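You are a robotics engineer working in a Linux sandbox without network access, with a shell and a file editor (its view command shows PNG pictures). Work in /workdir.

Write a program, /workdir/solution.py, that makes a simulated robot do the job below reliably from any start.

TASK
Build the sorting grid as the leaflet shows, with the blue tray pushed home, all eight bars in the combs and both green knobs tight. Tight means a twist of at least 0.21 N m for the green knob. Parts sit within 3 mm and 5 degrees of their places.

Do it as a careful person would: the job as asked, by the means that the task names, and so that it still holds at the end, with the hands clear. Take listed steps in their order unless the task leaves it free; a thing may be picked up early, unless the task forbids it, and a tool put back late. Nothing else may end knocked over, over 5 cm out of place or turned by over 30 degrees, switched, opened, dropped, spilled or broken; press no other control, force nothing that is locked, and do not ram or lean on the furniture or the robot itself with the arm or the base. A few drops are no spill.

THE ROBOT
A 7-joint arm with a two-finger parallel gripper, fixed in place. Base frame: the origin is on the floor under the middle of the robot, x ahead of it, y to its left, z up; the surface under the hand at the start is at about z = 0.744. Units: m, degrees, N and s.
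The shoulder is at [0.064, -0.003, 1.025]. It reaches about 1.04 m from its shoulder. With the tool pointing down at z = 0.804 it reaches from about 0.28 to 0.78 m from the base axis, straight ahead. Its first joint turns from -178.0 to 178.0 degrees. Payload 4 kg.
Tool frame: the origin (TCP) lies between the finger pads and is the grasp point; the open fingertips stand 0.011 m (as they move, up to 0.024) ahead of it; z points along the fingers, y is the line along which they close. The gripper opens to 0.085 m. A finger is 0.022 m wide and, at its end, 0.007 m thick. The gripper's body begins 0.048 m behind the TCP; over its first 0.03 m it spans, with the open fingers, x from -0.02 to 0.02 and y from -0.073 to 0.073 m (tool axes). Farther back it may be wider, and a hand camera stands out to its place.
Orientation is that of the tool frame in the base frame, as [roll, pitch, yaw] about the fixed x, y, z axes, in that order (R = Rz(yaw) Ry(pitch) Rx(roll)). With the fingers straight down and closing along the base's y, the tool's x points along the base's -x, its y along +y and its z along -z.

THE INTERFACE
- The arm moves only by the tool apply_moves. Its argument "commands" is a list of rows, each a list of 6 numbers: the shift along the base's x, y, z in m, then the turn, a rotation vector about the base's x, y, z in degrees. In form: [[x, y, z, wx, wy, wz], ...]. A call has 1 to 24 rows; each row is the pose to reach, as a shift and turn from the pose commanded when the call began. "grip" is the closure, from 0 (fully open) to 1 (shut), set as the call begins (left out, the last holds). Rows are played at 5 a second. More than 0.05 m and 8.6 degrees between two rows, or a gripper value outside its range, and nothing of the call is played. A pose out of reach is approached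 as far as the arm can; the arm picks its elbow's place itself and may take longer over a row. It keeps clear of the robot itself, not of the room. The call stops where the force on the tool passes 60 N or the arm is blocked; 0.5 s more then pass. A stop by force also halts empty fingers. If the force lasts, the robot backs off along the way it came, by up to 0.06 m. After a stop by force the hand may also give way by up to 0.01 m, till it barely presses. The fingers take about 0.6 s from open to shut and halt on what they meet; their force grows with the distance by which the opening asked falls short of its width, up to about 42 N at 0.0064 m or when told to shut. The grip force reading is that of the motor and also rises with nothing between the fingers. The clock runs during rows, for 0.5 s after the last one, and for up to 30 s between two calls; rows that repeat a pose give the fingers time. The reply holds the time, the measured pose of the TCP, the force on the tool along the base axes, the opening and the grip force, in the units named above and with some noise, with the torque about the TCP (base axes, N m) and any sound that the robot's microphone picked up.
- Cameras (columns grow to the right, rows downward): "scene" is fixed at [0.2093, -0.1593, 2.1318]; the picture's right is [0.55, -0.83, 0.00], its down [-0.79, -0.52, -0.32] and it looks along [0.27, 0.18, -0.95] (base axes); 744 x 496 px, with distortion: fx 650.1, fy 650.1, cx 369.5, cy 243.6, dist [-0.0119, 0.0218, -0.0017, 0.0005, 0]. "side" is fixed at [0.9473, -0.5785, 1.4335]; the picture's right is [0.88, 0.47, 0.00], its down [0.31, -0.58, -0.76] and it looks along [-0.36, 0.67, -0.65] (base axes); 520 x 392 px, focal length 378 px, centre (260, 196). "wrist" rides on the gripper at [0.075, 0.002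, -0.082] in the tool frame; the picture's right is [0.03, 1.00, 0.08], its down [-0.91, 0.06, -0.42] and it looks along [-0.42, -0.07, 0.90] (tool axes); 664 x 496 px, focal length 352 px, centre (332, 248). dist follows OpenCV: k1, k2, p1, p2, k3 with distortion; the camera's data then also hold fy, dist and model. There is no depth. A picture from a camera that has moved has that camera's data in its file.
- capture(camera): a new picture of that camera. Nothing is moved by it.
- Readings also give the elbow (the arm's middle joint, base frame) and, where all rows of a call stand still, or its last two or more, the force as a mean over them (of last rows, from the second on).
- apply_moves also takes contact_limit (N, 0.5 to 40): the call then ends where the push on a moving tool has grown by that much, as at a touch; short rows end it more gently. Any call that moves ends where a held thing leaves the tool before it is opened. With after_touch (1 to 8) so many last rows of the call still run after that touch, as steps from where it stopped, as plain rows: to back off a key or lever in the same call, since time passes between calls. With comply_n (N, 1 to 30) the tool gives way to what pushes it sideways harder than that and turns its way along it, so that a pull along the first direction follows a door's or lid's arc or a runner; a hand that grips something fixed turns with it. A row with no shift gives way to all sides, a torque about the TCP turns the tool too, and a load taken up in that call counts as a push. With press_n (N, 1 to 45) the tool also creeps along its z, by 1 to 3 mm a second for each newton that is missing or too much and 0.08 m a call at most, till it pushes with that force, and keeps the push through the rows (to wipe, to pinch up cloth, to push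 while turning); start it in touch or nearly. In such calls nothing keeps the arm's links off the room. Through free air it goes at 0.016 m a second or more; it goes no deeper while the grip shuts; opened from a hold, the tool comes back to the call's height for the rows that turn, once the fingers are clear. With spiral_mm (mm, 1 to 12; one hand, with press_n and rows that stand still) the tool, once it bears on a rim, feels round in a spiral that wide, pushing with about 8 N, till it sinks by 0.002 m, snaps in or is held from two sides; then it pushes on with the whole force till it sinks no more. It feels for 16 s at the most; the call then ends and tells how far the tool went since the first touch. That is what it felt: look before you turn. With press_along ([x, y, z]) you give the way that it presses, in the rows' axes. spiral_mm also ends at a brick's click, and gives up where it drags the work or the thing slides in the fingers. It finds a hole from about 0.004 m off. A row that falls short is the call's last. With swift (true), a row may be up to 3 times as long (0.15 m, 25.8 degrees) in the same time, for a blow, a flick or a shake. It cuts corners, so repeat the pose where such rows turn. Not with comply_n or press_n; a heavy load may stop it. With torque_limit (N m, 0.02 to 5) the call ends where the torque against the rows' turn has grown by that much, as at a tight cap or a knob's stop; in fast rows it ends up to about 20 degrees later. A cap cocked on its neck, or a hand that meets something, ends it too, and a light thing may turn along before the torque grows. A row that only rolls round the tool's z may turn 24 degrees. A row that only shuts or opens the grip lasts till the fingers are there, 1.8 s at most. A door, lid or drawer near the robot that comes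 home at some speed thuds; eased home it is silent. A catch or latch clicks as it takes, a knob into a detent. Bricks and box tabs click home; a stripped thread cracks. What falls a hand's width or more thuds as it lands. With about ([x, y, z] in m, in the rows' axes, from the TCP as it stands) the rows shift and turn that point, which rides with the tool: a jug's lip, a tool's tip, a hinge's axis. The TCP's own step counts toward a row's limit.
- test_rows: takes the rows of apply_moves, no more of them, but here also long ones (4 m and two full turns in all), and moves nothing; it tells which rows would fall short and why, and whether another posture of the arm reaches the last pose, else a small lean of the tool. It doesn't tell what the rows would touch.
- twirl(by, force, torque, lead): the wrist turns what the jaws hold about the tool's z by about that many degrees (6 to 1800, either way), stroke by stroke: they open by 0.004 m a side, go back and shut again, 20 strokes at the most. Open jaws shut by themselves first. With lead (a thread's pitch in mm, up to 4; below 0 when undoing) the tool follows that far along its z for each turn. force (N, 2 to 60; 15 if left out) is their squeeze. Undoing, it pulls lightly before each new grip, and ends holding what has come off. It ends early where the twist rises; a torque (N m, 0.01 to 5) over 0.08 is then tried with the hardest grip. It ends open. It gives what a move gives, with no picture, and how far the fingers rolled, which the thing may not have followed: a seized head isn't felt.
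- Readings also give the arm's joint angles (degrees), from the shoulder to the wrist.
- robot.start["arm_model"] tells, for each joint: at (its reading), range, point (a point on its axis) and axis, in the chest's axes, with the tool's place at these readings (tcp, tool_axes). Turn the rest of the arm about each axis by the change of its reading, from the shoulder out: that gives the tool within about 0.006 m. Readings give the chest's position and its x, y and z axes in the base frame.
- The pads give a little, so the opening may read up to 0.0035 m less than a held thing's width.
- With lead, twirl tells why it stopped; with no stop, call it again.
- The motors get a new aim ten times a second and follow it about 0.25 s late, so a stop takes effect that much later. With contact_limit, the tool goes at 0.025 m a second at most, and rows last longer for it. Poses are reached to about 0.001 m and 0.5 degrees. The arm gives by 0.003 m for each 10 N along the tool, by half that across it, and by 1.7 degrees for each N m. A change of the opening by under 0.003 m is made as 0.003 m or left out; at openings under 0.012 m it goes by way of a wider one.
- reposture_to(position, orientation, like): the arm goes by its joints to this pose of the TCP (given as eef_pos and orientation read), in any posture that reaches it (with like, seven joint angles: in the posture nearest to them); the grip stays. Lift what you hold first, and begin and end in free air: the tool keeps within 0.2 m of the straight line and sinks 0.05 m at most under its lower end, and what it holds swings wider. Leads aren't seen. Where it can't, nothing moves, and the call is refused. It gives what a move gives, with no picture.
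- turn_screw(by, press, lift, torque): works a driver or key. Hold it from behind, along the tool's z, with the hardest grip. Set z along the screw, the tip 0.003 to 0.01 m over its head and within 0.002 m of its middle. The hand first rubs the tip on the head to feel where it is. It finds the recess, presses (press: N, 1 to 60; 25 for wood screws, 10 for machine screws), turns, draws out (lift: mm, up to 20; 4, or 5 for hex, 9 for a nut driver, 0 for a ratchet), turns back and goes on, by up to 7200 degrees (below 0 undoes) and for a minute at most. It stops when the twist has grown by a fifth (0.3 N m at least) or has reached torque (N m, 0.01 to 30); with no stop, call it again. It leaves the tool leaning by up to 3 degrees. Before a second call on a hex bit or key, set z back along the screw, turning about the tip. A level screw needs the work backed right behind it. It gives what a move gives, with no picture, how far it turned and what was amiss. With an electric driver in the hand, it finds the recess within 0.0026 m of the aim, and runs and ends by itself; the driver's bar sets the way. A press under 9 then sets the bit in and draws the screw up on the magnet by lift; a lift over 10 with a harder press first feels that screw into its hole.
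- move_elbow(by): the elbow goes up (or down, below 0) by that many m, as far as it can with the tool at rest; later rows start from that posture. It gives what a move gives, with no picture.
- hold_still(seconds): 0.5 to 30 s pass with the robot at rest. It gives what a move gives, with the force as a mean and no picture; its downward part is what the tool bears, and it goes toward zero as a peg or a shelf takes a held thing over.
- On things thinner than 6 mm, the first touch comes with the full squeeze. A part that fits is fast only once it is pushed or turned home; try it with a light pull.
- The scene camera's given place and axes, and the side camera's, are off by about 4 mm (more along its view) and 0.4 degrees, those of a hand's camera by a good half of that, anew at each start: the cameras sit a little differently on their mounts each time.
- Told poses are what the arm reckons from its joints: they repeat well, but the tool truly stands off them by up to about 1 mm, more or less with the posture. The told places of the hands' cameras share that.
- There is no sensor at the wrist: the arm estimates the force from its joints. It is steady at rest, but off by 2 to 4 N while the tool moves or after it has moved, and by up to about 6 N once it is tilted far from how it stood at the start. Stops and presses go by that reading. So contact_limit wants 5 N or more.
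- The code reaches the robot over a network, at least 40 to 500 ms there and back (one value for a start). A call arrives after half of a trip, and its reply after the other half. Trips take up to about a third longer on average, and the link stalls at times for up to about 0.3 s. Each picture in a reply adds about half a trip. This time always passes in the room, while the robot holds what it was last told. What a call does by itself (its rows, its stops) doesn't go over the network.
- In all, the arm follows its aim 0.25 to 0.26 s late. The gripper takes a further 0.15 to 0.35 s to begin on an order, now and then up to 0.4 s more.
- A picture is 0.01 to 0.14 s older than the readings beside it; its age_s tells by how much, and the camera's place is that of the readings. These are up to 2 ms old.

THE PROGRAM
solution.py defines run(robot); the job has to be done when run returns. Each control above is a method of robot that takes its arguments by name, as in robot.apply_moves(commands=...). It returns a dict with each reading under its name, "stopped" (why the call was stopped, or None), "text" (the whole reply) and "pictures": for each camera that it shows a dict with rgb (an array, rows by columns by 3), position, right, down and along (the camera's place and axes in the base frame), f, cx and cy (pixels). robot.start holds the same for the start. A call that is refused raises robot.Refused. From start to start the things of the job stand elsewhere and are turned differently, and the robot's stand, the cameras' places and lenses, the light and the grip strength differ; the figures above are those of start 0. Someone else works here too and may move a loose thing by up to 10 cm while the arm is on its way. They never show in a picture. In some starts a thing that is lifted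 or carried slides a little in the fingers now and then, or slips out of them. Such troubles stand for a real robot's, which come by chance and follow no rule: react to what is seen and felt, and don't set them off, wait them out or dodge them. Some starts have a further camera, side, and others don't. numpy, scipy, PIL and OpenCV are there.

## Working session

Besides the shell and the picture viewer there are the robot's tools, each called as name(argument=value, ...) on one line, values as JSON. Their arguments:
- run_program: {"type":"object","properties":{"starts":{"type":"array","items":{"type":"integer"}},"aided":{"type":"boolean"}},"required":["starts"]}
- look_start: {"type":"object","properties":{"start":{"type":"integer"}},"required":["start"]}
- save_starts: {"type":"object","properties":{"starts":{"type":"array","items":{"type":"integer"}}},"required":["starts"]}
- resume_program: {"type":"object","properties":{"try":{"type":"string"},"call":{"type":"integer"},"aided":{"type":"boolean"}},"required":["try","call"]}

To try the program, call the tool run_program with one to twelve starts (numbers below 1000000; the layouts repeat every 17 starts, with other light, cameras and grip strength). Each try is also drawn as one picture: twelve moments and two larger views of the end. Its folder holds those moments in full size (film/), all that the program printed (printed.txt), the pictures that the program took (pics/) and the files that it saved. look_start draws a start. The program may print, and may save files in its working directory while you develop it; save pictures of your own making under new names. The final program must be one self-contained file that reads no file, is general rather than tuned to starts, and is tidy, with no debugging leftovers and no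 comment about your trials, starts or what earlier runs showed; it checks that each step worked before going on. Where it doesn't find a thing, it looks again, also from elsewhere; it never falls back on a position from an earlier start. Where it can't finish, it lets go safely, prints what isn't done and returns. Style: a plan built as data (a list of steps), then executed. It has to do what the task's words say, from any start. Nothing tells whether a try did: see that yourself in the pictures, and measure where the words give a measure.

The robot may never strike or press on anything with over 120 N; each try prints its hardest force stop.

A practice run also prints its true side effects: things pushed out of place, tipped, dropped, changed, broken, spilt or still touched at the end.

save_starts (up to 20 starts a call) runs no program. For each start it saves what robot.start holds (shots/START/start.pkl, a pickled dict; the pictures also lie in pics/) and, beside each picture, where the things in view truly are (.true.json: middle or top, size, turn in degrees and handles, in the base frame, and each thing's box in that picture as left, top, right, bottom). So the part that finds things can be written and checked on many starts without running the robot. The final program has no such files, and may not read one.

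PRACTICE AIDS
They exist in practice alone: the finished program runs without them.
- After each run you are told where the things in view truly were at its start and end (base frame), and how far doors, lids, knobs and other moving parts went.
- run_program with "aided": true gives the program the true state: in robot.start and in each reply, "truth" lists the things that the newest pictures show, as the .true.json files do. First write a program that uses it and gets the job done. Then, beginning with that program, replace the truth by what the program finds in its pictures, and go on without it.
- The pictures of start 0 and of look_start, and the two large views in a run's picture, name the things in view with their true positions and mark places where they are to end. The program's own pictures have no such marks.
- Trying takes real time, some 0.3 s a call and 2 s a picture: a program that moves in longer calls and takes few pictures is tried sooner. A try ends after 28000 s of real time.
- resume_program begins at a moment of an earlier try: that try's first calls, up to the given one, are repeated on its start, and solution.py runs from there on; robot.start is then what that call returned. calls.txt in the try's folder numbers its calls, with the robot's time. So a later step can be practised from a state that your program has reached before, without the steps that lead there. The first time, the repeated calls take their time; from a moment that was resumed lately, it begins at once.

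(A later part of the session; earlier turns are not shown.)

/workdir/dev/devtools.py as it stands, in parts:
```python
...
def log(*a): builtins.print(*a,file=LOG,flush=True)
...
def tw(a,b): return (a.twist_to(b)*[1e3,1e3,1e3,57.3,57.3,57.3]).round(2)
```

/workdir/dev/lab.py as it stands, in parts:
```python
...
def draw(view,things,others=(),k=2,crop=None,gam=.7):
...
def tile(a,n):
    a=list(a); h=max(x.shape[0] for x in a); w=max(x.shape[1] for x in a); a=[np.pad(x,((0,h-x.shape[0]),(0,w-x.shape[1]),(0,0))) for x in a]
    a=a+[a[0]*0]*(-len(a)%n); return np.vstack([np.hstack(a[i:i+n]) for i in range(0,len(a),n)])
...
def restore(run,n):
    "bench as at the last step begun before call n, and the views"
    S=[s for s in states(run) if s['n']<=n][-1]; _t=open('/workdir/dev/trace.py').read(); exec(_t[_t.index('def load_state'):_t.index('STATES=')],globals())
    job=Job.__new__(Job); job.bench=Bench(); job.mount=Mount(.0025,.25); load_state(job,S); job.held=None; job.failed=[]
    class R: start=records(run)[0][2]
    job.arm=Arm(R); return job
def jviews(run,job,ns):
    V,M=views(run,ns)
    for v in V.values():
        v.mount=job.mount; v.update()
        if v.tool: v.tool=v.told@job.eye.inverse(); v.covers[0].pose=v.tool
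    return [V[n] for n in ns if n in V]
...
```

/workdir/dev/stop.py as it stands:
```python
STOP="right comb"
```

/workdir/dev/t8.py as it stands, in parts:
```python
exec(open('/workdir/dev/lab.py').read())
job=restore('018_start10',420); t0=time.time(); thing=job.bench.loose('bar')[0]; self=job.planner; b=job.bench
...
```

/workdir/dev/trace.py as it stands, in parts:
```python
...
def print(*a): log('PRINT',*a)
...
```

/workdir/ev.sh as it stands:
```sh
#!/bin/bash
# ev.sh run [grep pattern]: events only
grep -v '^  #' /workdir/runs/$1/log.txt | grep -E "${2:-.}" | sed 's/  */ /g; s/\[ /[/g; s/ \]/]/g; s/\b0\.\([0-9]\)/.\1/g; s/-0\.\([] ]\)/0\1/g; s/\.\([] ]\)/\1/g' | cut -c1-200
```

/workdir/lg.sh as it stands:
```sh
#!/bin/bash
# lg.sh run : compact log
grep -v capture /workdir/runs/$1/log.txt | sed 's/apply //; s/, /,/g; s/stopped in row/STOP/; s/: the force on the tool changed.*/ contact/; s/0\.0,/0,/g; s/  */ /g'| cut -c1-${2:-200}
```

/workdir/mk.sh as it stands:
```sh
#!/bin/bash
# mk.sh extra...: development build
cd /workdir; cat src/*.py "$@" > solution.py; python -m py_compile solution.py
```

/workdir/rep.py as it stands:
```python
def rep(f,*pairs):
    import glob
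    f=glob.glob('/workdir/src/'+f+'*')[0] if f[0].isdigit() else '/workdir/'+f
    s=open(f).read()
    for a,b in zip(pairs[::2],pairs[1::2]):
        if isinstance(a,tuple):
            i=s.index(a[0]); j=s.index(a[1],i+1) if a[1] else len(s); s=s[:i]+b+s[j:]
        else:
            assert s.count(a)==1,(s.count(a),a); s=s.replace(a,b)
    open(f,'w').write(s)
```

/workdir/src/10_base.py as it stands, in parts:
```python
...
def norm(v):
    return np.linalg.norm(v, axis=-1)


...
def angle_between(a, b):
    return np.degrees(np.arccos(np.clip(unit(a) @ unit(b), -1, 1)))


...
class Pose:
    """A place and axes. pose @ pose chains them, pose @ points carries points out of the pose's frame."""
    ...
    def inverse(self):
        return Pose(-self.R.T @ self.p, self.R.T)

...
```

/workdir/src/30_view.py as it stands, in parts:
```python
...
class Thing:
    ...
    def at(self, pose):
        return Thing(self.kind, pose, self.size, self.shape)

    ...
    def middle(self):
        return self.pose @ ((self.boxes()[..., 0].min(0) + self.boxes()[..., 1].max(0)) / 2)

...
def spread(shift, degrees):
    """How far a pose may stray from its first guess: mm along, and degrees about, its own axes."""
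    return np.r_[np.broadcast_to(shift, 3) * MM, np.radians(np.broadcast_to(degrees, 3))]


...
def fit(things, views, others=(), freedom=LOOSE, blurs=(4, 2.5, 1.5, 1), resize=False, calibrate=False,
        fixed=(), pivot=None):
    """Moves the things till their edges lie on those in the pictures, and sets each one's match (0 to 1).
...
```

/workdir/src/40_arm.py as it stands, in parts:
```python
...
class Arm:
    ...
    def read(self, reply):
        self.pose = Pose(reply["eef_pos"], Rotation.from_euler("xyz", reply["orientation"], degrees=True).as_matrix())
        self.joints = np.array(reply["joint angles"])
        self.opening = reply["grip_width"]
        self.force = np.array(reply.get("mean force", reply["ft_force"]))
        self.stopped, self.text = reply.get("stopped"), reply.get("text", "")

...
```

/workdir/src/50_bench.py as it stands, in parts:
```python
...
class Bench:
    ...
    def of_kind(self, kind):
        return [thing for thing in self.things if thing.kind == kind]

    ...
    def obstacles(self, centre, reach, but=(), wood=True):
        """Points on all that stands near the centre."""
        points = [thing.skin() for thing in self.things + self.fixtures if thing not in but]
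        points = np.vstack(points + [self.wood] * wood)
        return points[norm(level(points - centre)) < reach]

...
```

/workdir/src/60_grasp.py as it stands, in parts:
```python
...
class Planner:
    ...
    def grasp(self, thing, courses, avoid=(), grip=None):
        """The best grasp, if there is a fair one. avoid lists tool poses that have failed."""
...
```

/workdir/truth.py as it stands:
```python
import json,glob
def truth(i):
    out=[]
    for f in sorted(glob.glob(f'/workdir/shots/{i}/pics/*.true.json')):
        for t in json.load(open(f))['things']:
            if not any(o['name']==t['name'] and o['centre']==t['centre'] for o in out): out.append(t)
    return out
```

```bash
cd /workdir && python - <<'E'
from rep import rep
rep('60','''        points, start = self.bench.obstacles(thing.middle(), 0.45, [thing]), thing.pose''','''        points, start, found = self.bench.obstacles(thing.middle(), 0.45, [thing]), thing.pose, []''',
'''                return tool, (distance + 0.007) * way
        return None
''','''                found.append((grasp.cost + 60 * distance, (tool, (distance + 0.007) * way)))
        return cheapest(found)
''','''        return min(found, key=lambda pair: pair[0], default=(0, None))[1]''','''        return cheapest(found)''',
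'''def pinch(''','''def cheapest(pairs):
    return min(pairs, key=lambda pair: pair[0], default=(0, None))[1]


def pinch(''')
E
./mk.sh dev/devtools.py dev/trace.py dev/stop.py
```

```text
(no output)
```

run_program(starts=[12,15,8,13], aided=true)

```text
start 12: the program ran to its end; ended at 545 s after 277 calls; force stops 0; side effects: none; picture: runs/019_start12/film.png
truly, at the start (base frame, m): brown grid frame middle [0.64, 0.255, 0.779], turned 44.0 degrees; blue catch tray middle [0.48, 0.145, 0.756], turned 45.0 degrees; black comb middle [0.282, 0.3, 0.755], turned 31.0 degrees; yellow clamp strip middle [0.359, 0.327, 0.758], turned 48.0 degrees; grid bar middle [0.515, 0.381, 0.754], turned -36.0 degrees; grid bar middle [0.324, 0.504, 0.744], turned 105.0 degrees; grid bar middle [0.477, 0.472, 0.76], turned 132.0 degrees; grid bar middle [0.508, 0.5, 0.76], turned 131.0 degrees; black comb middle [0.553, -0.03, 0.755], turned 36.0 degrees; yellow clamp strip middle [0.649, 0.003, 0.758], turned 46.0 degrees; grid bar middle [0.828, 0.013, 0.747], turned 149.0 degrees; grid bar middle [0.726, -0.062, 0.751], turned -120.0 degrees; grid bar middle [0.704, 0.072, 0.744], turned -47.0 degrees; grid bar middle [0.911, 0.163, 0.744], turned -127.0 degrees; green knob middle [0.363, 0.211, 0.748], turned 60.0 degrees; green knob middle [0.714, -0.166, 0.748], turned -50.0 degrees
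truly, at the end (base frame, m): brown grid frame middle [0.627, 0.243, 0.779], turned 44.0 degrees; blue catch tray middle [0.641, 0.227, 0.764], turned 44.0 degrees; black comb middle [0.282, 0.3, 0.755], turned 31.0 degrees; yellow clamp strip middle [0.359, 0.327, 0.758], turned 48.0 degrees; grid bar middle [0.515, 0.381, 0.754], turned -36.0 degrees; grid bar middle [0.324, 0.504, 0.744], turned 105.0 degrees; grid bar middle [0.477, 0.472, 0.76], turned 132.0 degrees; grid bar middle [0.508, 0.5, 0.76], turned 131.0 degrees; black comb middle [0.553, -0.03, 0.755], turned 36.0 degrees; yellow clamp strip middle [0.649, 0.003, 0.758], turned 46.0 degrees; grid bar middle [0.828, 0.013, 0.747], turned 149.0 degrees; grid bar middle [0.726, -0.062, 0.751], turned -120.0 degrees; grid bar middle [0.704, 0.072, 0.744], turned -47.0 degrees; grid bar middle [0.911, 0.163, 0.744], turned -127.0 degrees; green knob middle [0.363, 0.211, 0.748], turned 60.0 degrees; green knob middle [0.714, -0.166, 0.748], turned -50.0 degrees

start 15: the program ran to its end; ended at 312 s after 167 calls; force stops 0; side effects: none; picture: runs/019_start15/film.png
truly, at the start (base frame, m): brown grid frame middle [0.566, 0.39, 0.782], turned 143.0 degrees; blue catch tray middle [0.401, 0.247, 0.757], turned 42.0 degrees; black comb middle [0.231, 0.411, 0.755], turned 42.0 degrees; yellow clamp strip middle [0.315, 0.436, 0.758], turned 55.0 degrees; grid bar middle [0.668, 0.191, 0.762], turned 137.0 degrees; grid bar middle [0.216, 0.584, 0.745], turned -154.0 degrees; grid bar middle [0.728, 0.256, 0.762], turned 137.0 degrees; grid bar middle [0.367, 0.691, 0.745], turned 10.0 degrees; black comb middle [0.559, 0.087, 0.755], turned 58.0 degrees; yellow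 clamp strip middle [0.584, 0.137, 0.758], turned -121.0 degrees; grid bar middle [0.344, 0.505, 0.762], turned 138.0 degrees; grid bar middle [0.374, 0.538, 0.762], turned 138.0 degrees; grid bar middle [0.777, 0.068, 0.745], turned 75.0 degrees; grid bar middle [0.433, 0.605, 0.762], turned 138.0 degrees; green knob middle [0.168, 0.38, 0.749], turned 153.0 degrees; green knob middle [0.675, -0.039, 0.749], turned 32.0 degrees
truly, at the end (base frame, m): brown grid frame middle [0.566, 0.39, 0.782], turned 143.0 degrees; blue catch tray middle [0.578, 0.405, 0.766], turned 142.0 degrees; black comb middle [0.231, 0.411, 0.755], turned 42.0 degrees; yellow clamp strip middle [0.315, 0.436, 0.758], turned 55.0 degrees; grid bar middle [0.668, 0.191, 0.762], turned 137.0 degrees; grid bar middle [0.216, 0.584, 0.745], turned -154.0 degrees; grid bar middle [0.728, 0.256, 0.762], turned 137.0 degrees; grid bar middle [0.367, 0.691, 0.745], turned 10.0 degrees; black comb middle [0.559, 0.087, 0.755], turned 58.0 degrees; yellow clamp strip middle [0.584, 0.137, 0.758], turned -121.0 degrees; grid bar middle [0.344, 0.505, 0.762], turned 138.0 degrees; grid bar middle [0.374, 0.538, 0.762], turned 138.0 degrees; grid bar middle [0.777, 0.068, 0.745], turned 75.0 degrees; grid bar middle [0.433, 0.605, 0.762], turned 138.0 degrees; green knob middle [0.168, 0.38, 0.749], turned 153.0 degrees; green knob middle [0.675, -0.039, 0.749], turned 32.0 degrees

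start 8: the program ran to its end; ended at 227 s after 96 calls; force stops 0; side effects: none; picture: runs/019_start8/film.png
truly, at the start (base frame, m): brown grid frame middle [0.261, 0.506, 0.772], turned 165.0 degrees; blue catch tray middle [0.265, 0.318, 0.75], turned 77.0 degrees; black comb middle [0.085, 0.274, 0.749], turned -69.0 degrees; yellow clamp strip middle [0.056, 0.371, 0.754], turned 133.0 degrees; grid bar middle [0.049, 0.453, 0.753], turned -9.0 degrees; grid bar middle [0.031, 0.495, 0.753], turned 171.0 degrees; grid bar middle [0.068, 0.547, 0.753], turned -11.0 degrees; grid bar middle [-0.035, 0.613, 0.738], turned -175.0 degrees; black comb middle [0.564, 0.246, 0.749], turned -85.0 degrees; yellow clamp strip middle [0.503, 0.337, 0.754], turned -76.0 degrees; grid bar middle [0.406, 0.496, 0.738], turned -95.0 degrees; grid bar middle [0.686, 0.263, 0.738], turned -108.0 degrees; grid bar middle [0.625, 0.537, 0.738], turned -111.0 degrees; grid bar middle [0.655, 0.375, 0.738], turned 179.0 degrees; green knob middle [-0.068, 0.334, 0.751], turned -103.0 degrees; green knob middle [0.476, 0.269, 0.751], turned 98.0 degrees
truly, at the end (base frame, m): brown grid frame middle [0.261, 0.507, 0.772], turned 165.0 degrees; blue catch tray middle [0.266, 0.522, 0.757], turned 165.0 degrees; black comb middle [0.085, 0.274, 0.749], turned -69.0 degrees; yellow clamp strip middle [0.056, 0.371, 0.754], turned 133.0 degrees; grid bar middle [0.049, 0.453, 0.753], turned -9.0 degrees; grid bar middle [0.031, 0.495, 0.753], turned 171.0 degrees; grid bar middle [0.068, 0.547, 0.753], turned -11.0 degrees; grid bar middle [-0.035, 0.613, 0.738], turned -175.0 degrees; black comb middle [0.564, 0.246, 0.749], turned -85.0 degrees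; yellow clamp strip middle [0.503, 0.337, 0.754], turned -76.0 degrees; grid bar middle [0.406, 0.496, 0.738], turned -95.0 degrees; grid bar middle [0.686, 0.263, 0.738], turned -108.0 degrees; grid bar middle [0.625, 0.537, 0.738], turned -111.0 degrees; grid bar middle [0.655, 0.375, 0.738], turned 179.0 degrees; green knob middle [-0.068, 0.334, 0.751], turned -103.0 degrees; green knob middle [0.476, 0.269, 0.751], turned 98.0 degrees

start 13: the program ran to its end; ended at 423 s after 235 calls; force stops 0; side effects: none; picture: runs/019_start13/film.png
truly, at the start (base frame, m): brown grid frame middle [0.576, -0.137, 0.782], turned 13.0 degrees; blue catch tray middle [0.351, -0.094, 0.757], turned 4.0 degrees; black comb middle [0.324, 0.117, 0.756], turned 5.0 degrees; yellow clamp strip middle [0.411, 0.122, 0.76], turned -176.0 degrees; grid bar middle [0.485, 0.222, 0.755], turned 109.0 degrees; grid bar middle [0.449, 0.087, 0.744], turned -82.0 degrees; grid bar middle [0.563, 0.192, 0.76], turned -81.0 degrees; grid bar middle [0.707, 0.186, 0.745], turned -124.0 degrees; black comb middle [0.357, -0.385, 0.756], turned -178.0 degrees; yellow clamp strip middle [0.452, -0.333, 0.76], turned 179.0 degrees; grid bar middle [0.491, -0.402, 0.745], turned -85.0 degrees; grid bar middle [0.647, -0.415, 0.745], turned 10.0 degrees; grid bar middle [0.631, -0.314, 0.762], turned 93.0 degrees; grid bar middle [0.534, -0.457, 0.748], turned -85.0 degrees; green knob middle [0.528, 0.02, 0.749], turned 36.0 degrees; green knob middle [0.381, -0.538, 0.749], turned 147.0 degrees
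truly, at the end (base frame, m): brown grid frame middle [0.576, -0.138, 0.782], turned 13.0 degrees; blue catch tray middle [0.581, -0.155, 0.766], turned 13.0 degrees; black comb middle [0.324, 0.117, 0.756], turned 5.0 degrees; yellow clamp strip middle [0.411, 0.122, 0.76], turned -176.0 degrees; grid bar middle [0.485, 0.222, 0.755], turned 109.0 degrees; grid bar middle [0.449, 0.087, 0.744], turned -82.0 degrees; grid bar middle [0.563, 0.192, 0.76], turned -81.0 degrees; grid bar middle [0.707, 0.186, 0.745], turned -124.0 degrees; black comb middle [0.357, -0.385, 0.756], turned -178.0 degrees; yellow clamp strip middle [0.452, -0.333, 0.76], turned 179.0 degrees; grid bar middle [0.491, -0.402, 0.745], turned -85.0 degrees; grid bar middle [0.647, -0.415, 0.745], turned 10.0 degrees; grid bar middle [0.631, -0.314, 0.762], turned 93.0 degrees; grid bar middle [0.534, -0.457, 0.748], turned -85.0 degrees; green knob middle [0.528, 0.02, 0.749], turned 36.0 degrees; green knob middle [0.381, -0.538, 0.749], turned 147.0 degrees
```

```bash
cd /workdir && ./lg.sh 019_start8 135 | sed -n '/grasp tray/,$p' | sed -n '7,42p' | sed "s/{'contact_limit': \([0-9]*\)}/c\1/"; for s in 12 15 13; do echo "## $s"; ./ev.sh 019_start$s | sed -n '/put the tray/,$p' | grep -v '^sight\|^frame\|^measure' | cut -c1-90 | head -24; done
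```

```text
 # 63 (7,[0,0.1,-14.0,0,0,0.0]) c6 t162/130 [222.4 383. 783.7] F [ 0.8 -0.8 -0.6] w16.8 
 # 64 (3,[0,0,0,0,0,0.0]) {'grip': 1.0} t164/132 [222.4 383.1 783.7] F [ 0.7 -0.9 -0.6] w2.8 
 # 66 (5,[0,0,12.0,0,0,0.0]) t166/135 [222.2 383.1 795.7] F [ 1.8 -1.7 -0.7] w2.8 
 # 67 (4,[0,0,38.0,0,0,0.0]) t167/137 [222.4 383.3 833.5] F [ 1.7 -2.7 -0.9] w2.8 
gauge tray [ 0.2 0.3 -1.8 0.4 -0.4 0.1] m0.76 err[ 0.2 -0.1 -0.1] tilt1
 # 69 (22,[-27.6,85.4,111.2,-14.4,22.1,86.4]) t174/143 [195. 467.8 944.1] F [ 1.9 -0.8 2. ] w2.8 
gauge tray [ 0.6 -0.3 1.2 -1. -1. -0.1] m0.55 err[-0.8 -0.7 -2.2] tilt24
sight frame [ 0.4 0.3 -0. 0.3] m0.68 err[-0.7 -0.1 -0.9]
 # 71 (11,[-0.4,-0.6,-51.4,-1.2,-0.6,0.8]) c6 t177/148 [194.4 467.2 892.5] F [ 1.5 -1.1 1.1] w2.8 
gauge tray [ 0.2 0.1 0.2 -0.4 -0.2 0.2] m0.57 err[-0.2 -1.1 -1.8] tilt25
sight frame [-0.2 0.2 0.1 -0.2] m0.62 err[-0.5 -0.3 -1. ]
 # 73 (4,[0.1,0.4,-16.1,-0.4,-0.1,-0.2]) c6 t179/150 [194.4 468. 876.9] F [ 2.1 -0.1 0.7] w2.8 
gauge tray [ 0.1 0. 0.2 -0.4 -0.1 0.1] m0.56 err[ 0. -0.8 -2.2] tilt25
sight frame [-0.3 -0.4 0.1 0.1] m0.57 err[-0.2 0. -1.1]
 # 75 (10,[0.5,0.6,-29.4,-0.4,-0,0.0]) c11 t183/154 [195.1 468.4 847.9] F [ 2.1 -2.9 0.8] w2.8 
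gauge tray [ 0.9 0.3 0.5 -0.9 0.3 1.1] m0.50 err[-1.6 -1.7 -3.1] tilt26
sight frame [ 0.1 -0.2 0. 0.2] m0.52 err[-0.3 0.2 -1.1]
 # 77 (24,[8.4,31.0,-28.2,6.9,-1.9,-0.9]) c11 t189/164 [203.3 499.8 819.9] F [-0.6 0. 2. ] w2.8 
 # 78 (8,[-1.4,-5.3,-12.6,7.3,-1.9,0.0]) c11 t192/167 [202.2 494.2 806.6] F [ 1. -0.9 0.8] w2.8 
let go tray [ 0.1 -4.2 19.1]
 # 79 (3,[0,0,0,0,0,0.0]) {'grip': 0.826} t193/168 [201.8 494.6 807.3] F [ 1.3 -0.6 2. ] w14.7 
 # 80 (3,[-0.7,0.2,30,0,0,0.0]) t194/169 [201. 494.8 837.4] F [ 1.3 -1. 1.9] w14.7 
 # 81 (11,[36.9,-70,81.4,37.2,-8.3,0.1]) t198/171 [237.9 424.6 918.4] F [ 1.8 -1.6 0.2] w14.7 
 # 83 (15,[28.9,113.2,21.3,-42.8,10.9,0.0]) t202/174 [267.2 538. 939.8] F [ 1.9 -1.6 1.2] w14.7 
frame [-0.1 -0.2 0.1 -0.5] m0.69 err[ 0. -0.6 -1.3]
measure tray(263,513,8.0|165)t4.6 ok [-0.5 -3.7 0.5 0.2 -1.1 -0.9] err[-0.1 -0.1 -0.6]
===== have the frame within reach #84 t202/175
===== push the tray home #84 t202/175
 # 85 (3,[0,0,0,0,0,0.0]) {'grip': 0.965} t204/176 [267.2 538.1 939.9] F [ 2. -1.7 1.1] w2.1 
 # 86 (7,[-17.4,-73.3,-67.4,16.3,-3.9,0.9]) t207/178 [249. 464.4 872.6] F [ 1.1 -1.5 0. ] w2.1 
 # 87 (3,[0.2,0,-38.6,0,0,0.0]) t208/179 [249.4 464.1 833.5] F [ 2.3 -1.2 0.1] w2.1 
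 # 88 (10,[0,0,-45.0,0,0,0.0]) c6 t211/181 [250.1 464.9 788.3] F [ 3.2 -1.1 0.9] w2.1 
 # 89 (10,[-3.5,-13.1,-0,0,0,0.0]) c9 t214/183 [246.9 453.3 789.2] F [3. 2.4 1. ] w1.8 
 # 90 (1,[1.5,5.8,0,0,0,0.0]) t215/184 [247.7 456.8 789.1] F [ 2.8 -0.5 0.6] w2.1 
 # 91 (4,[0,0,60,0,0,0.0]) t217/185 [248.4 456.9 849.2] F [ 3.1 -1.1 1.3] w2.1 
 # 92 (3,[0,0,0,0,0,0.0]) {'grip': 0.412} t219/186 [247.9 457.1 848.7] F [ 1.5 -1.1 1.7] w49.7 
## 12
===== put the tray into the frame #60 t118/107
grasp tray cost 1.4 open 17 tips [-57 44 28] pitch 0 roll 0 r .44 cpu0.1
gauge tray [-.2 .7 -2.9 1.1 .1 0] m0.69 err[-.2 -.7 2.5] tilt1
gauge tray [-.3 -1.1 4.8 -5 0 0] m0.70 err[.1 -.7 -4] tilt23
gauge tray [0 1.3 .5 -1.8 0 .1] m0.67 err[0 -1.9 -4.6] tilt28
gauge tray [0 .3 -.2 0 0 0] m0.67 err[.3 -2.2 -5] tilt30
gauge tray [0 -.3 1.3 -.6 .1 -.1] m0.68 err[0 -1.9 -6.3] tilt30
let go tray [-.5 -4.6 19.5]
===== have the frame within reach #94 t180/162
STOPPED 101 stopped in row 3: the held thing left the tool; the commanded pose is now the 
push [-37.2 -36.3 0] gone [-21 -17.9 0]
===== push the tray home #106 t206/185
grasp tray cost 20.1 open 17 tips [-57 44 28] pitch 0 roll -8 r .62 cpu0.6
pick FAILED
grasp tray cost 20.8 open 17 tips [57 44 28] pitch 0 roll 8 r .62 cpu0.6
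pick FAILED
+found tray(634,234,8.4|44)t3.7 err[.4 5 .4]
grasp tray cost 21.7 open 17 tips [-57 45 29] pitch -7 roll 8 r .62 cpu0.6
pick FAILED
grasp tray cost 22.5 open 17 tips [57 44 28] pitch 0 roll -8 r .62 cpu0.6
pick FAILED
grasp tray cost 22.5 open 17 tips [-57 39 32] pitch 21 roll 8 r .62 cpu0.6
pick FAILED
grasp tray cost 24.9 open 17 tips [-57 44 29] pitch -7 roll -8 r .62 cpu0.7
## 15
===== put the tray into the frame #54 t114/106
grasp tray cost 1.8 open 17 tips [61 46 31] pitch 7 roll 0 r .42 cpu0.1
gauge tray [.5 .1 -.6 -.2 -.5 .1] m0.74 err[-.4 .4 .5] tilt1
gauge tray [.4 -1.1 1.2 -.6 0 .6] m0.57 err[-.6 1 -1.4] tilt24
gauge tray [-.2 .6 -.5 -.2 -.2 .4] m0.55 err[-.5 0 -1.1] tilt24
gauge tray [0 .1 -.4 -.1 .2 0] m0.53 err[-.5 -.5 -.4] tilt25
gauge tray [2.6 10.4 .7 -.8 -.9 .3] m0.37 err[-5.9 -9.6 11.1] tilt26
gauge tray [-1.6 -12.5 -.5 -.8 .5 -.6] m0.63 err[-1 .7 -.3] tilt24
gauge tray [0 .2 -.2 -.1 .2 .2] m0.59 err[-.9 1.2 -.3] tilt24
gauge tray [.3 -.2 .5 -.2 -.1 .1] m0.57 err[-2 1.4 -.6] tilt24
gauge tray [.4 0 .6 -.4 -.1 .3] m0.56 err[-1.9 .8 -1.9] tilt25
let go tray [2.4 -6.1 20.2]
+found tray(568,392,8.7|-38)t3.6 err[.2 32.3 .3]
grasp tray cost 24.4 open 10 tips [61 47 29] pitch 0 roll -0 INDIRECT r .64 cpu0.4
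pick FAILED
grasp NONE tray(570,395,13.3|-37)t3.9 cpu0.4
PRINT Trouble: the hand can't get at the tray
grasp NONE tray(570,394,13.2|-37)t4.1 cpu0.4
PRINT Trouble: the hand can't get at the tray
grasp tray cost 25.8 open 10 tips [61 47 29] pitch 0 roll 0 INDIRECT r .64 cpu0.4
pick FAILED
grasp NONE tray(570,395,13.2|-37)t3.9 cpu0.4
PRINT Trouble: the hand can't get at the tray
grasp NONE tray(570,394,11.7|-38)t3.5 cpu0.4
## 13
===== put the tray into the frame #58 t123/107
grasp tray cost 1.5 open 17 tips [61 47 29] pitch 0 roll -0 r .30 cpu0.1
gauge tray [.6 .4 -.8 -.4 -.4 .2] m0.62 err[-.2 -1.3 .8] tilt1
gauge tray [.5 -.1 2.5 -2.8 -.1 .2] m0.60 err[-.6 -.9 -3] tilt25
gauge tray [0 .5 .8 -1.1 0 .4] m0.67 err[-.6 -1.5 -3.9] tilt28
gauge tray [-.2 -.1 .7 -.2 .1 -.2] m0.65 err[.1 -2.2 -4.2] tilt29
gauge tray [-1.9 6.2 -1.4 .5 1.3 -1.2] m0.50 err[-1.6 -8.9 16.2] tilt28
gauge tray [2.7 1.7 -8 2.6 -1.2 1] m0.55 err[.5 -4.1 -5.1] tilt34
gauge tray [.9 -.4 -.1 .6 -1 .6] m0.63 err[-.7 -3.4 -5.3] tilt31
gauge tray [.1 -.2 -1 .9 -.4 0] m0.66 err[-.5 -3.1 -4.3] tilt31
gauge tray [.4 0 .1 .1 -.3 .4] m0.63 err[-.6 -2.2 -4.2] tilt30
gauge tray [1.1 -1.1 -2.1 -.6 -.7 .3] m0.49 err[-.4 -.7 -2.6] tilt27
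gauge tray [-.1 2.5 .5 -1.6 -.8 -.4] m0.60 err[-1.3 -3.8 -2.4] tilt27
gauge tray [.1 -.5 1.5 -.7 -.5 -.2] m0.63 err[-.3 -3.7 -4.3] tilt29
gauge tray [-1 -.6 2.6 .2 1.3 -.2] m0.65 err[-.6 -2.9 -4] tilt30
gauge tray [-1.8 -3 -1.2 -1.3 .2 .2] m0.28 err[-3.1 -1.2 16.4] tilt34
gauge tray [2.5 5 -3.1 2.7 -.8 .1] m0.66 err[-.5 -3.2 -4.2] tilt33
gauge tray [.1 .1 -.4 .2 -.3 -.1] m0.65 err[-.8 -2.9 -3.5] tilt30
gauge tray [0 -.2 0 .1 -.2 -.1] m0.60 err[-1.1 -3.1 -3.3] tilt29
gauge tray [.1 -.3 .4 .1 -.2 -.1] m0.61 err[-1.2 -2.9 -4] tilt30
let go tray [2.7 -3.5 19.5]
+found tray(575,-145,7.1|13)t3.6 err[1.2 -1.7 2.6]
===== have the frame within reach #137 t263/266
===== push the tray home #137 t263/266
```

```bash
cd /workdir && grep -A32 'grasp tray' runs/019_start12/log.txt | grep capture | head -7 | awk '{printf "%s ",$2}'; cat > dev/t6.py <<'E'
exec(open('/workdir/dev/lab.py').read())
import re
run=sys.argv[1]; L=open(f'/workdir/runs/{run}/log.txt').read(); L=L[L.index('grasp tray'):]; ns=[int(x) for x in re.findall(r'# (\d+) capture',L)][1:7]
job=restore(run,ns[0]); b=job.bench; V=jviews(run,job,ns); tray=b.of_kind('tray')[0]
hold=V[0].tool.inverse()@tray.pose; ims=[]
for v in V:
    t=tray.at(v.tool@hold); tr=[x for x in v.truth if 'tray' in x['name']][0]
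    print(((np.array(tr['centre'])-t.middle())@t.pose.R*1e3).round(1),tr['tilt'],'%.1f'%angle_between(t.pose.z,Z),end=' | ')
    ims.append(draw(v,[t],[b.frame],1))
    u=t.at(t.pose); fit([u],[v],[b.frame],spread((3,1,3),(2,4,.7)),(7,4,2.5,1.5),pivot=v.tool@Pose(.018*Z)); print(tw(t.pose,u.pose),'%.2f'%u.match)
cv2.imwrite('v/a.png',tile([ims[0],ims[2],ims[4],ims[5]],2))
E
python dev/t6.py 019_start13;python dev/t6.py 019_start15; python dev/t6.py 019_start12
```

```text
71 75 78 80 82 84 86 [-0.1  0.5  0.2] 0 0.1 | [-0.85  1.06 -0.04 -0.88  1.62 -0.25] 0.54
[-0.2  0.3 -0.3] 1 0.2 | [-0.26  0.63 -1.08  0.32  1.79  0.19] 0.49
[ 0.   1.4 -0.8] 25 24.9 | [ 0.31 -1.24  2.69 -1.62  1.07  0.24] 0.57
[ 0.1  1.6 -0.6] 28 27.6 | [ 0.36 -1.79  4.01 -2.27  1.23  0.51] 0.45
[ 0.6  1.  -0.1] 29 28.6 | [ 0.08 -1.59  3.84 -2.19  1.42  0.45] 0.60
[-2.7  1.8 18.7] 28 29.0 | [-2.05  0.25  2.45 -1.27  2.9  -1.04] 0.55
[0.  0.2 0.6] 0 0.7 | [-0.81  0.62  1.46  0.48  0.28 -0.13] 0.56
[-0.7  0.5  0.3] 1 0.8 | [-0.43  2.23  0.54  0.82 -0.04 -0.07] 0.53
[-0.3  0.1 -0.2] 24 23.4 | [0.3  0.32 1.13 0.94 0.77 0.12] 0.62
[-0.3 -0.2 -0.3] 24 23.7 | [0.35 0.21 0.68 0.98 0.84 0.03] 0.62
[-0.3 -0.6  0. ] 25 24.1 | [0.34 0.35 0.45 1.04 0.86 0.05] 0.63
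[-3.5  1.  12.5] 26 23.8 | [-0.77  0.45 -2.29 -0.13  0.51 -1.13] 0.43
[-0.1  0.7  0.5] 0 0.3 | [ 0.06  1.49 -0.37 -0.13 -0.56 -0.29] 0.62
[-0.5 -0.1 -0.6] 1 0.3 | [-0.11  1.26 -2.69  1.38 -0.68 -0.35] 0.64
[-0.4  0.1 -1.1] 23 22.8 | [-0.32  0.92 -0.86 -2.35 -0.9  -0.24] 0.63
[-0.5  0.6 -0.6] 28 28.0 | [-0.29  1.09  0.09 -3.63 -1.1  -0.12] 0.61
[-0.3  0.6 -1.3] 30 29.4 | [-0.27  1.34 -2.57 -1.55 -1.03 -0.15] 0.61
[-0.6  0.7 -1.1] 30 29.3 | [-0.27  0.53  1.72 -4.21 -1.23 -0.06] 0.60
```

View /workdir/v/a.png

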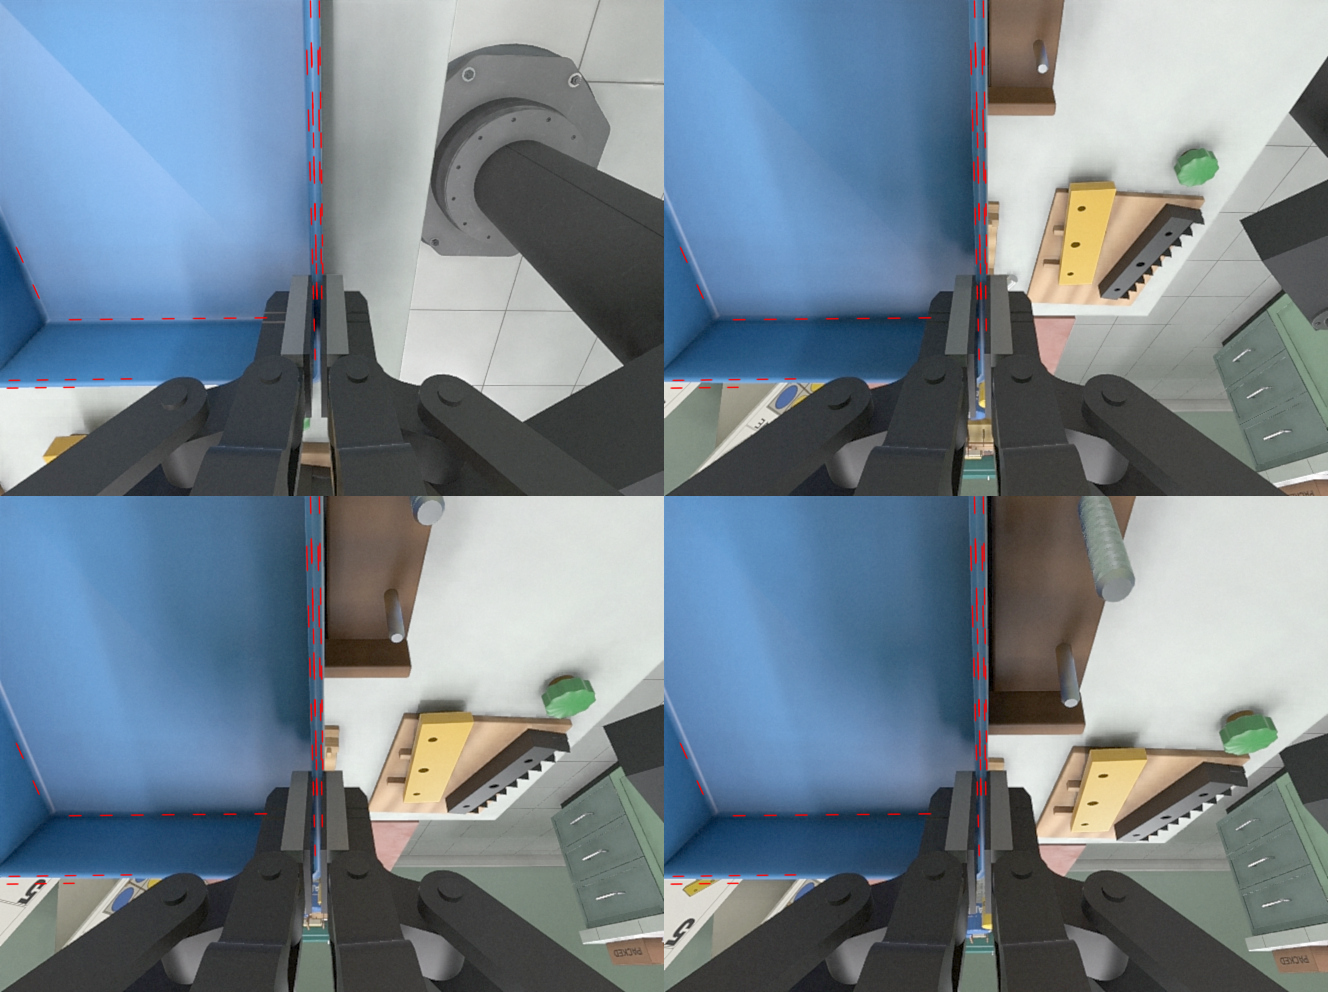

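```bash
cd /workdir && for s in 15 13; do ./lg.sh 019_start$s 135 | sed -n '/grasp tray/,$p' | sed -n '12,34p' | sed "s/{'contact_limit': \([0-9]*\)}/c\1/" | grep -v gauge| head -15; echo; done; ./ev.sh 019_start15 | grep -A4 'let go'; ./lg.sh 019_start12 150 | grep -A14 'within reach' | tail -11
```

```text
 # 72 (24,[76.9,40.5,116.6,-2.2,27.4,99.0]) t153/134 [479.2 375.4 960.1] F [-0.9 0. -3.2] w3.1 
sight frame [-0.7 0.7 0. -0. ] m0.67 err[ 0.5 -1.3 -0.8]
 # 74 (9,[-0.1,-1.0,-44.5,-0.6,0.1,-0.6]) c6 t155/138 [478.8 374.2 915.3] F [ 0.3 -0.1 -1.5] w3.1 
sight frame [-0.2 -0.2 0. -0. ] m0.65 err[ 0.7 -1.1 -0.9]
 # 76 (4,[0.5,1.5,-16.0,-0.4,-0.1,-0.3]) c6 t157/140 [479.8 376.2 899.2] F [-0.3 -2. -0.7] w3.1 
sight frame [ 0.4 -0.1 0. 0.2] m0.62 err[ 0.3 -1. -0.9]
 # 78 (11,[0.2,0.3,-32.3,0,0.2,0.1]) c11 t160/144 [478.5 376. 868.3] F [-2.2 -0.5 2.2] w3.9 
sight frame [-0.3 0.4 0. -0.4] m0.60 err[ 0.6 -1.3 -0.9]
 # 80 (24,[30.3,36.8,-30.3,2.0,-2.3,-0.2]) c11 t162/146 [479.8 375.6 866.5] F [-2.2 -2.4 2.4] w4.3 STOP 4 contact
 # 81 (4,[7.0,7.7,-5.3,-0.2,0.2,0.2]) c11 t163/148 [479.8 376.6 867.4] F [-5.1 -2.9 -0.5] w4.3 STOP 3 contact
 # 82 (15,[7.0,6.7,43.7,0.3,0,0.2]) c11 t167/153 [487.4 383.9 909.7] F [ 0.4 0.7 -4.1] w3.1 
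 # 83 (7,[-0.4,1.4,43.6,-0.3,-0.2,-0.2]) t169/155 [486.8 385.2 953.6] F [ 0.2 -0.2 -2.6] w3.1 
sight frame [0.1 0.1 0. 0.1] m0.74 err[ 0.5 -1.4 -0.9]
 # 85 (8,[-7.0,-8.3,-37.1,-0.2,1.0,0.4]) c6 t171/158 [480.1 376.7 916.7] F [ 0. -0.2 -3.2] w3.1 
sight frame [ 0.3 -0.6 0. 0.2] m0.64 err[ 0.3 -0.9 -0.9]

 # 77 (13,[214.2,-37.6,117.5,24.6,3.7,8.6]) t162/135 [621.5 -64.2 958. ] F [-0.5 -0.4 0.1] w3.2 
sight frame [-0.6 0.6 0. -0.3] m0.66 err[ 1.9 -0.2 -0.7]
 # 79 (9,[-0.1,-2.2,-44.7,2.7,0.8,-0.5]) c6 t164/138 [620.9 -66.4 913.3] F [-1.1 -0.3 2.3] w3.2 
sight frame [ 0.5 -0.3 0. 0.2] m0.65 err[ 1.4 0.1 -0.7]
 # 81 (4,[0.9,-1.6,-16.7,1.0,0.4,-0.1]) c6 t166/141 [621.6 -67.9 897.1] F [-0.3 0.6 1.2] w3.2 
sight frame [ 0. -0.2 0. 0.2] m0.66 err[ 1.4 0.3 -0.7]
 # 83 (1,[-0.3,0.2,-0.4,0.2,-0.1,0.3]) c6 t167/143 [621.3 -68.2 897. ] F [-2.5 -0.3 0.1] w3.2 
 # 84 (12,[-0,-0,-33.5,0,0,0.0]) c11 t170/147 [621.7 -62.5 864.2] F [0.3 7. 4.8] w5.3 
sight frame [-0. 0.8 0.1 -0.2] m0.58 err[ 1.4 -0.5 -0.8]
 # 86 (24,[9.0,-44.9,-25.8,-5.0,-2.9,0.5]) c11 t174/152 [628.1 -86. 860. ] F [-1.4 2.3 3.2] w8.3 STOP 13 contact
 # 87 (6,[-5.6,13.9,3.5,-0.9,-0.8,1.3]) c11 t175/154 [623. -73.6 863.5] F [-1. 1. -1.7] w5.6 
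 # 88 (17,[0,0.9,50.4,0,0.2,-0.5]) c11 t179/159 [623.5 -72.4 913.1] F [-1.1 1.1 -2.3] w3.2 
 # 89 (7,[0.9,-0.7,42.2,-0,0.3,-0.1]) t181/162 [624.4 -73.5 955.6] F [ 0.2 0. -1. ] w3.2 
sight frame [-0. -0.5 -0. 0. ] m0.68 err[ 1.5 0.1 -0.8]
 # 91 (8,[-0.3,-2.5,-38.3,-2.8,0.9,-0.4]) c6 t184/165 [624.3 -75.8 916.9] F [ 0.3 -1.2 -0.8] w3.2 

let go tray [2.4 -6.1 20.2]
frame [1.3 -.4 .4 .1] m0.74 err[0 -.6 -1.4]
measure tray(575,384,7.3|134)t-9.5 GONE [-9.6 2.4 -1.2 -.3 4 -1.4] err[9.1 -3.8 -3]
+found tray(568,392,8.7|-38)t3.6 err[.2 32.3 .3]
frame [-.1 0 -.1 0] m0.74 err[0 -.6 -1.3]
 # 98 (10,[0,0,-45.0,0,0,0.0]) {'contact_limit': 6} t190/167 [613.2 229.9 793.4] F [0.7 0.2 1.6] w2.0 
 # 99 (24,[-25.5,-24.9,0,0,0,0.0]) {'contact_limit': 38} t196/174 [592.3 212. 796.5] F [ 9.3 10.6 0. ] w0.0 
 # 100 (1,[4.3,4.2,0,0,0,0.0]) t197/176 [592.8 211.5 794.8] F [3.2 3. 0.8] w0.0 
 # 101 (4,[0,0,60,0,0,0.0]) t198/178 [592. 209.4 825. ] F [ 1.7 -0.7 -3.1] w2.0 STOP 3: the held thing left the tool; the commanded pose is now the me
STOPPED 101 STOP 3: the held thing left the tool; the commanded pose is now the measured one
 # 102 (3,[0,0,0,0,0,0.0]) {'grip': 0.412} t200/179 [592.2 209.2 824.5] F [ 1.6 -0.1 -1.6] w50.4 
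push [-37.2 -36.3 0. ] gone [-21. -17.9 0. ]
 # 103 (10,[42.7,-42.6,115.7,19.4,12.8,-0.9]) t202/180 [633.9 166.4 940.8] F [ 1.6 -0. 0.2] w50.4 
 # 105 (14,[-86.1,88.5,-1.5,-32.6,-31.8,0.0]) t206/183 [548.6 255.2 939.8] F [ 1.1 -0.3 -0.6] w50.4 
frame [ 21.5 -0.1 0.2 179.8] m0.67 err[-0.4 0.1 -1.3]
measure tray(621,230,9.0|42)t-1.0 ok [ 6.8 3.2 0.6 -1. 2.8 -2.5] err[12.4 -0.8 -0.1]
```

```bash
cd /workdir && cat runs/01[78]*/log.txt | python -c "
import sys,re,numpy as np
n=0
for l in sys.stdin:
    m=re.match(r'gauge (\w+) \[(.*?)\] m(\S+) err\[(.*?)\]',l)
    if m:
        n+=1; d=np.array(m[2].split(),float); e=np.array(m[4].split(),float)
        if (np.linalg.norm(d[:3])>2.2 or np.linalg.norm(d[3:])>4.5) and np.linalg.norm(e)<9: print(m[1],d,m[3],e)
print(n)
" | sed 's/  */ /g' | tail -42
```

```text
comb [ 0.1 0.1 -5. 0. -0. 0.1] 0.77 [-0.3 -0.2 0. ]
bar [-0.2 -0.7 -2.1 -0. -2.1 0.2] 0.77 [0.3 0.6 1.8]
strip [ 0.3 0. -3.5 -0.2 -0.2 0.1] 0.78 [-0. 0.3 0.6]
strip [-0.4 0. -2.6 -0.3 -0.2 -0. ] 0.77 [0.3 0.6 0.2]
bar [-0.1 -0.4 -5.4 -0. 10. -0.1] 0.63 [0.1 0.7 4.2]
bar [ -0.1 0.5 4.7 0.1 -10.7 0. ] 0.77 [ 0.3 -0.7 -0.3]
bar [ 2.2 -0.3 -1. -0. 0.4 0.3] 0.64 [-0.8 1.2 -0. ]
comb [ 0.3 -0.1 -4.4 -1.1 -0.5 0.1] 0.80 [-0.1 -0.6 0.2]
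bar [-0.2 0. 4.5 -0. 3.6 -0.1] 0.74 [ 0.2 -0.5 -5.5]
bar [-0.2 -0.1 3.7 -0. 3.2 0. ] 0.64 [-0. -0.3 -1.6]
tray [-0.2 -0.8 -4.2 -2. 0. 0.1] 0.63 [ 0.5 0.6 -0.2]
bar [ 1.7 -0.1 -1.6 -0. 0.4 -0.1] 0.71 [-1.4 0.4 0.1]
comb [-0.1 0.1 -5.3 -0. -0.5 -0. ] 0.80 [-0.2 0.6 -0.1]
bar [ 2. 0.1 -1.6 0. 0.2 0.2] 0.65 [-1.6 -0.5 0.8]
bar [ 2.3 0.1 -0.7 0. 0.9 0.2] 0.62 [-1.8 -0.2 1.2]
bar [-2.6 -0.2 -0.1 -0. 0.9 0. ] 0.49 [1.1 0.4 0.5]
bar [ 1.2 -0. -2.8 -0. -0.6 0.1] 0.78 [-0.3 0.7 1.2]
knob [ 0.4 0.3 -3.6 0.6 -0.7 -0. ] 0.66 [ 0.4 -0. 1.5]
bar [ 3. -0.3 1.2 -0. -4.4 -0.3] 0.62 [-3.3 0.5 -0.5]
strip [-0. -0. -3.8 -0. 0.2 0.1] 0.78 [ 0.4 0.7 -0.1]
485
```

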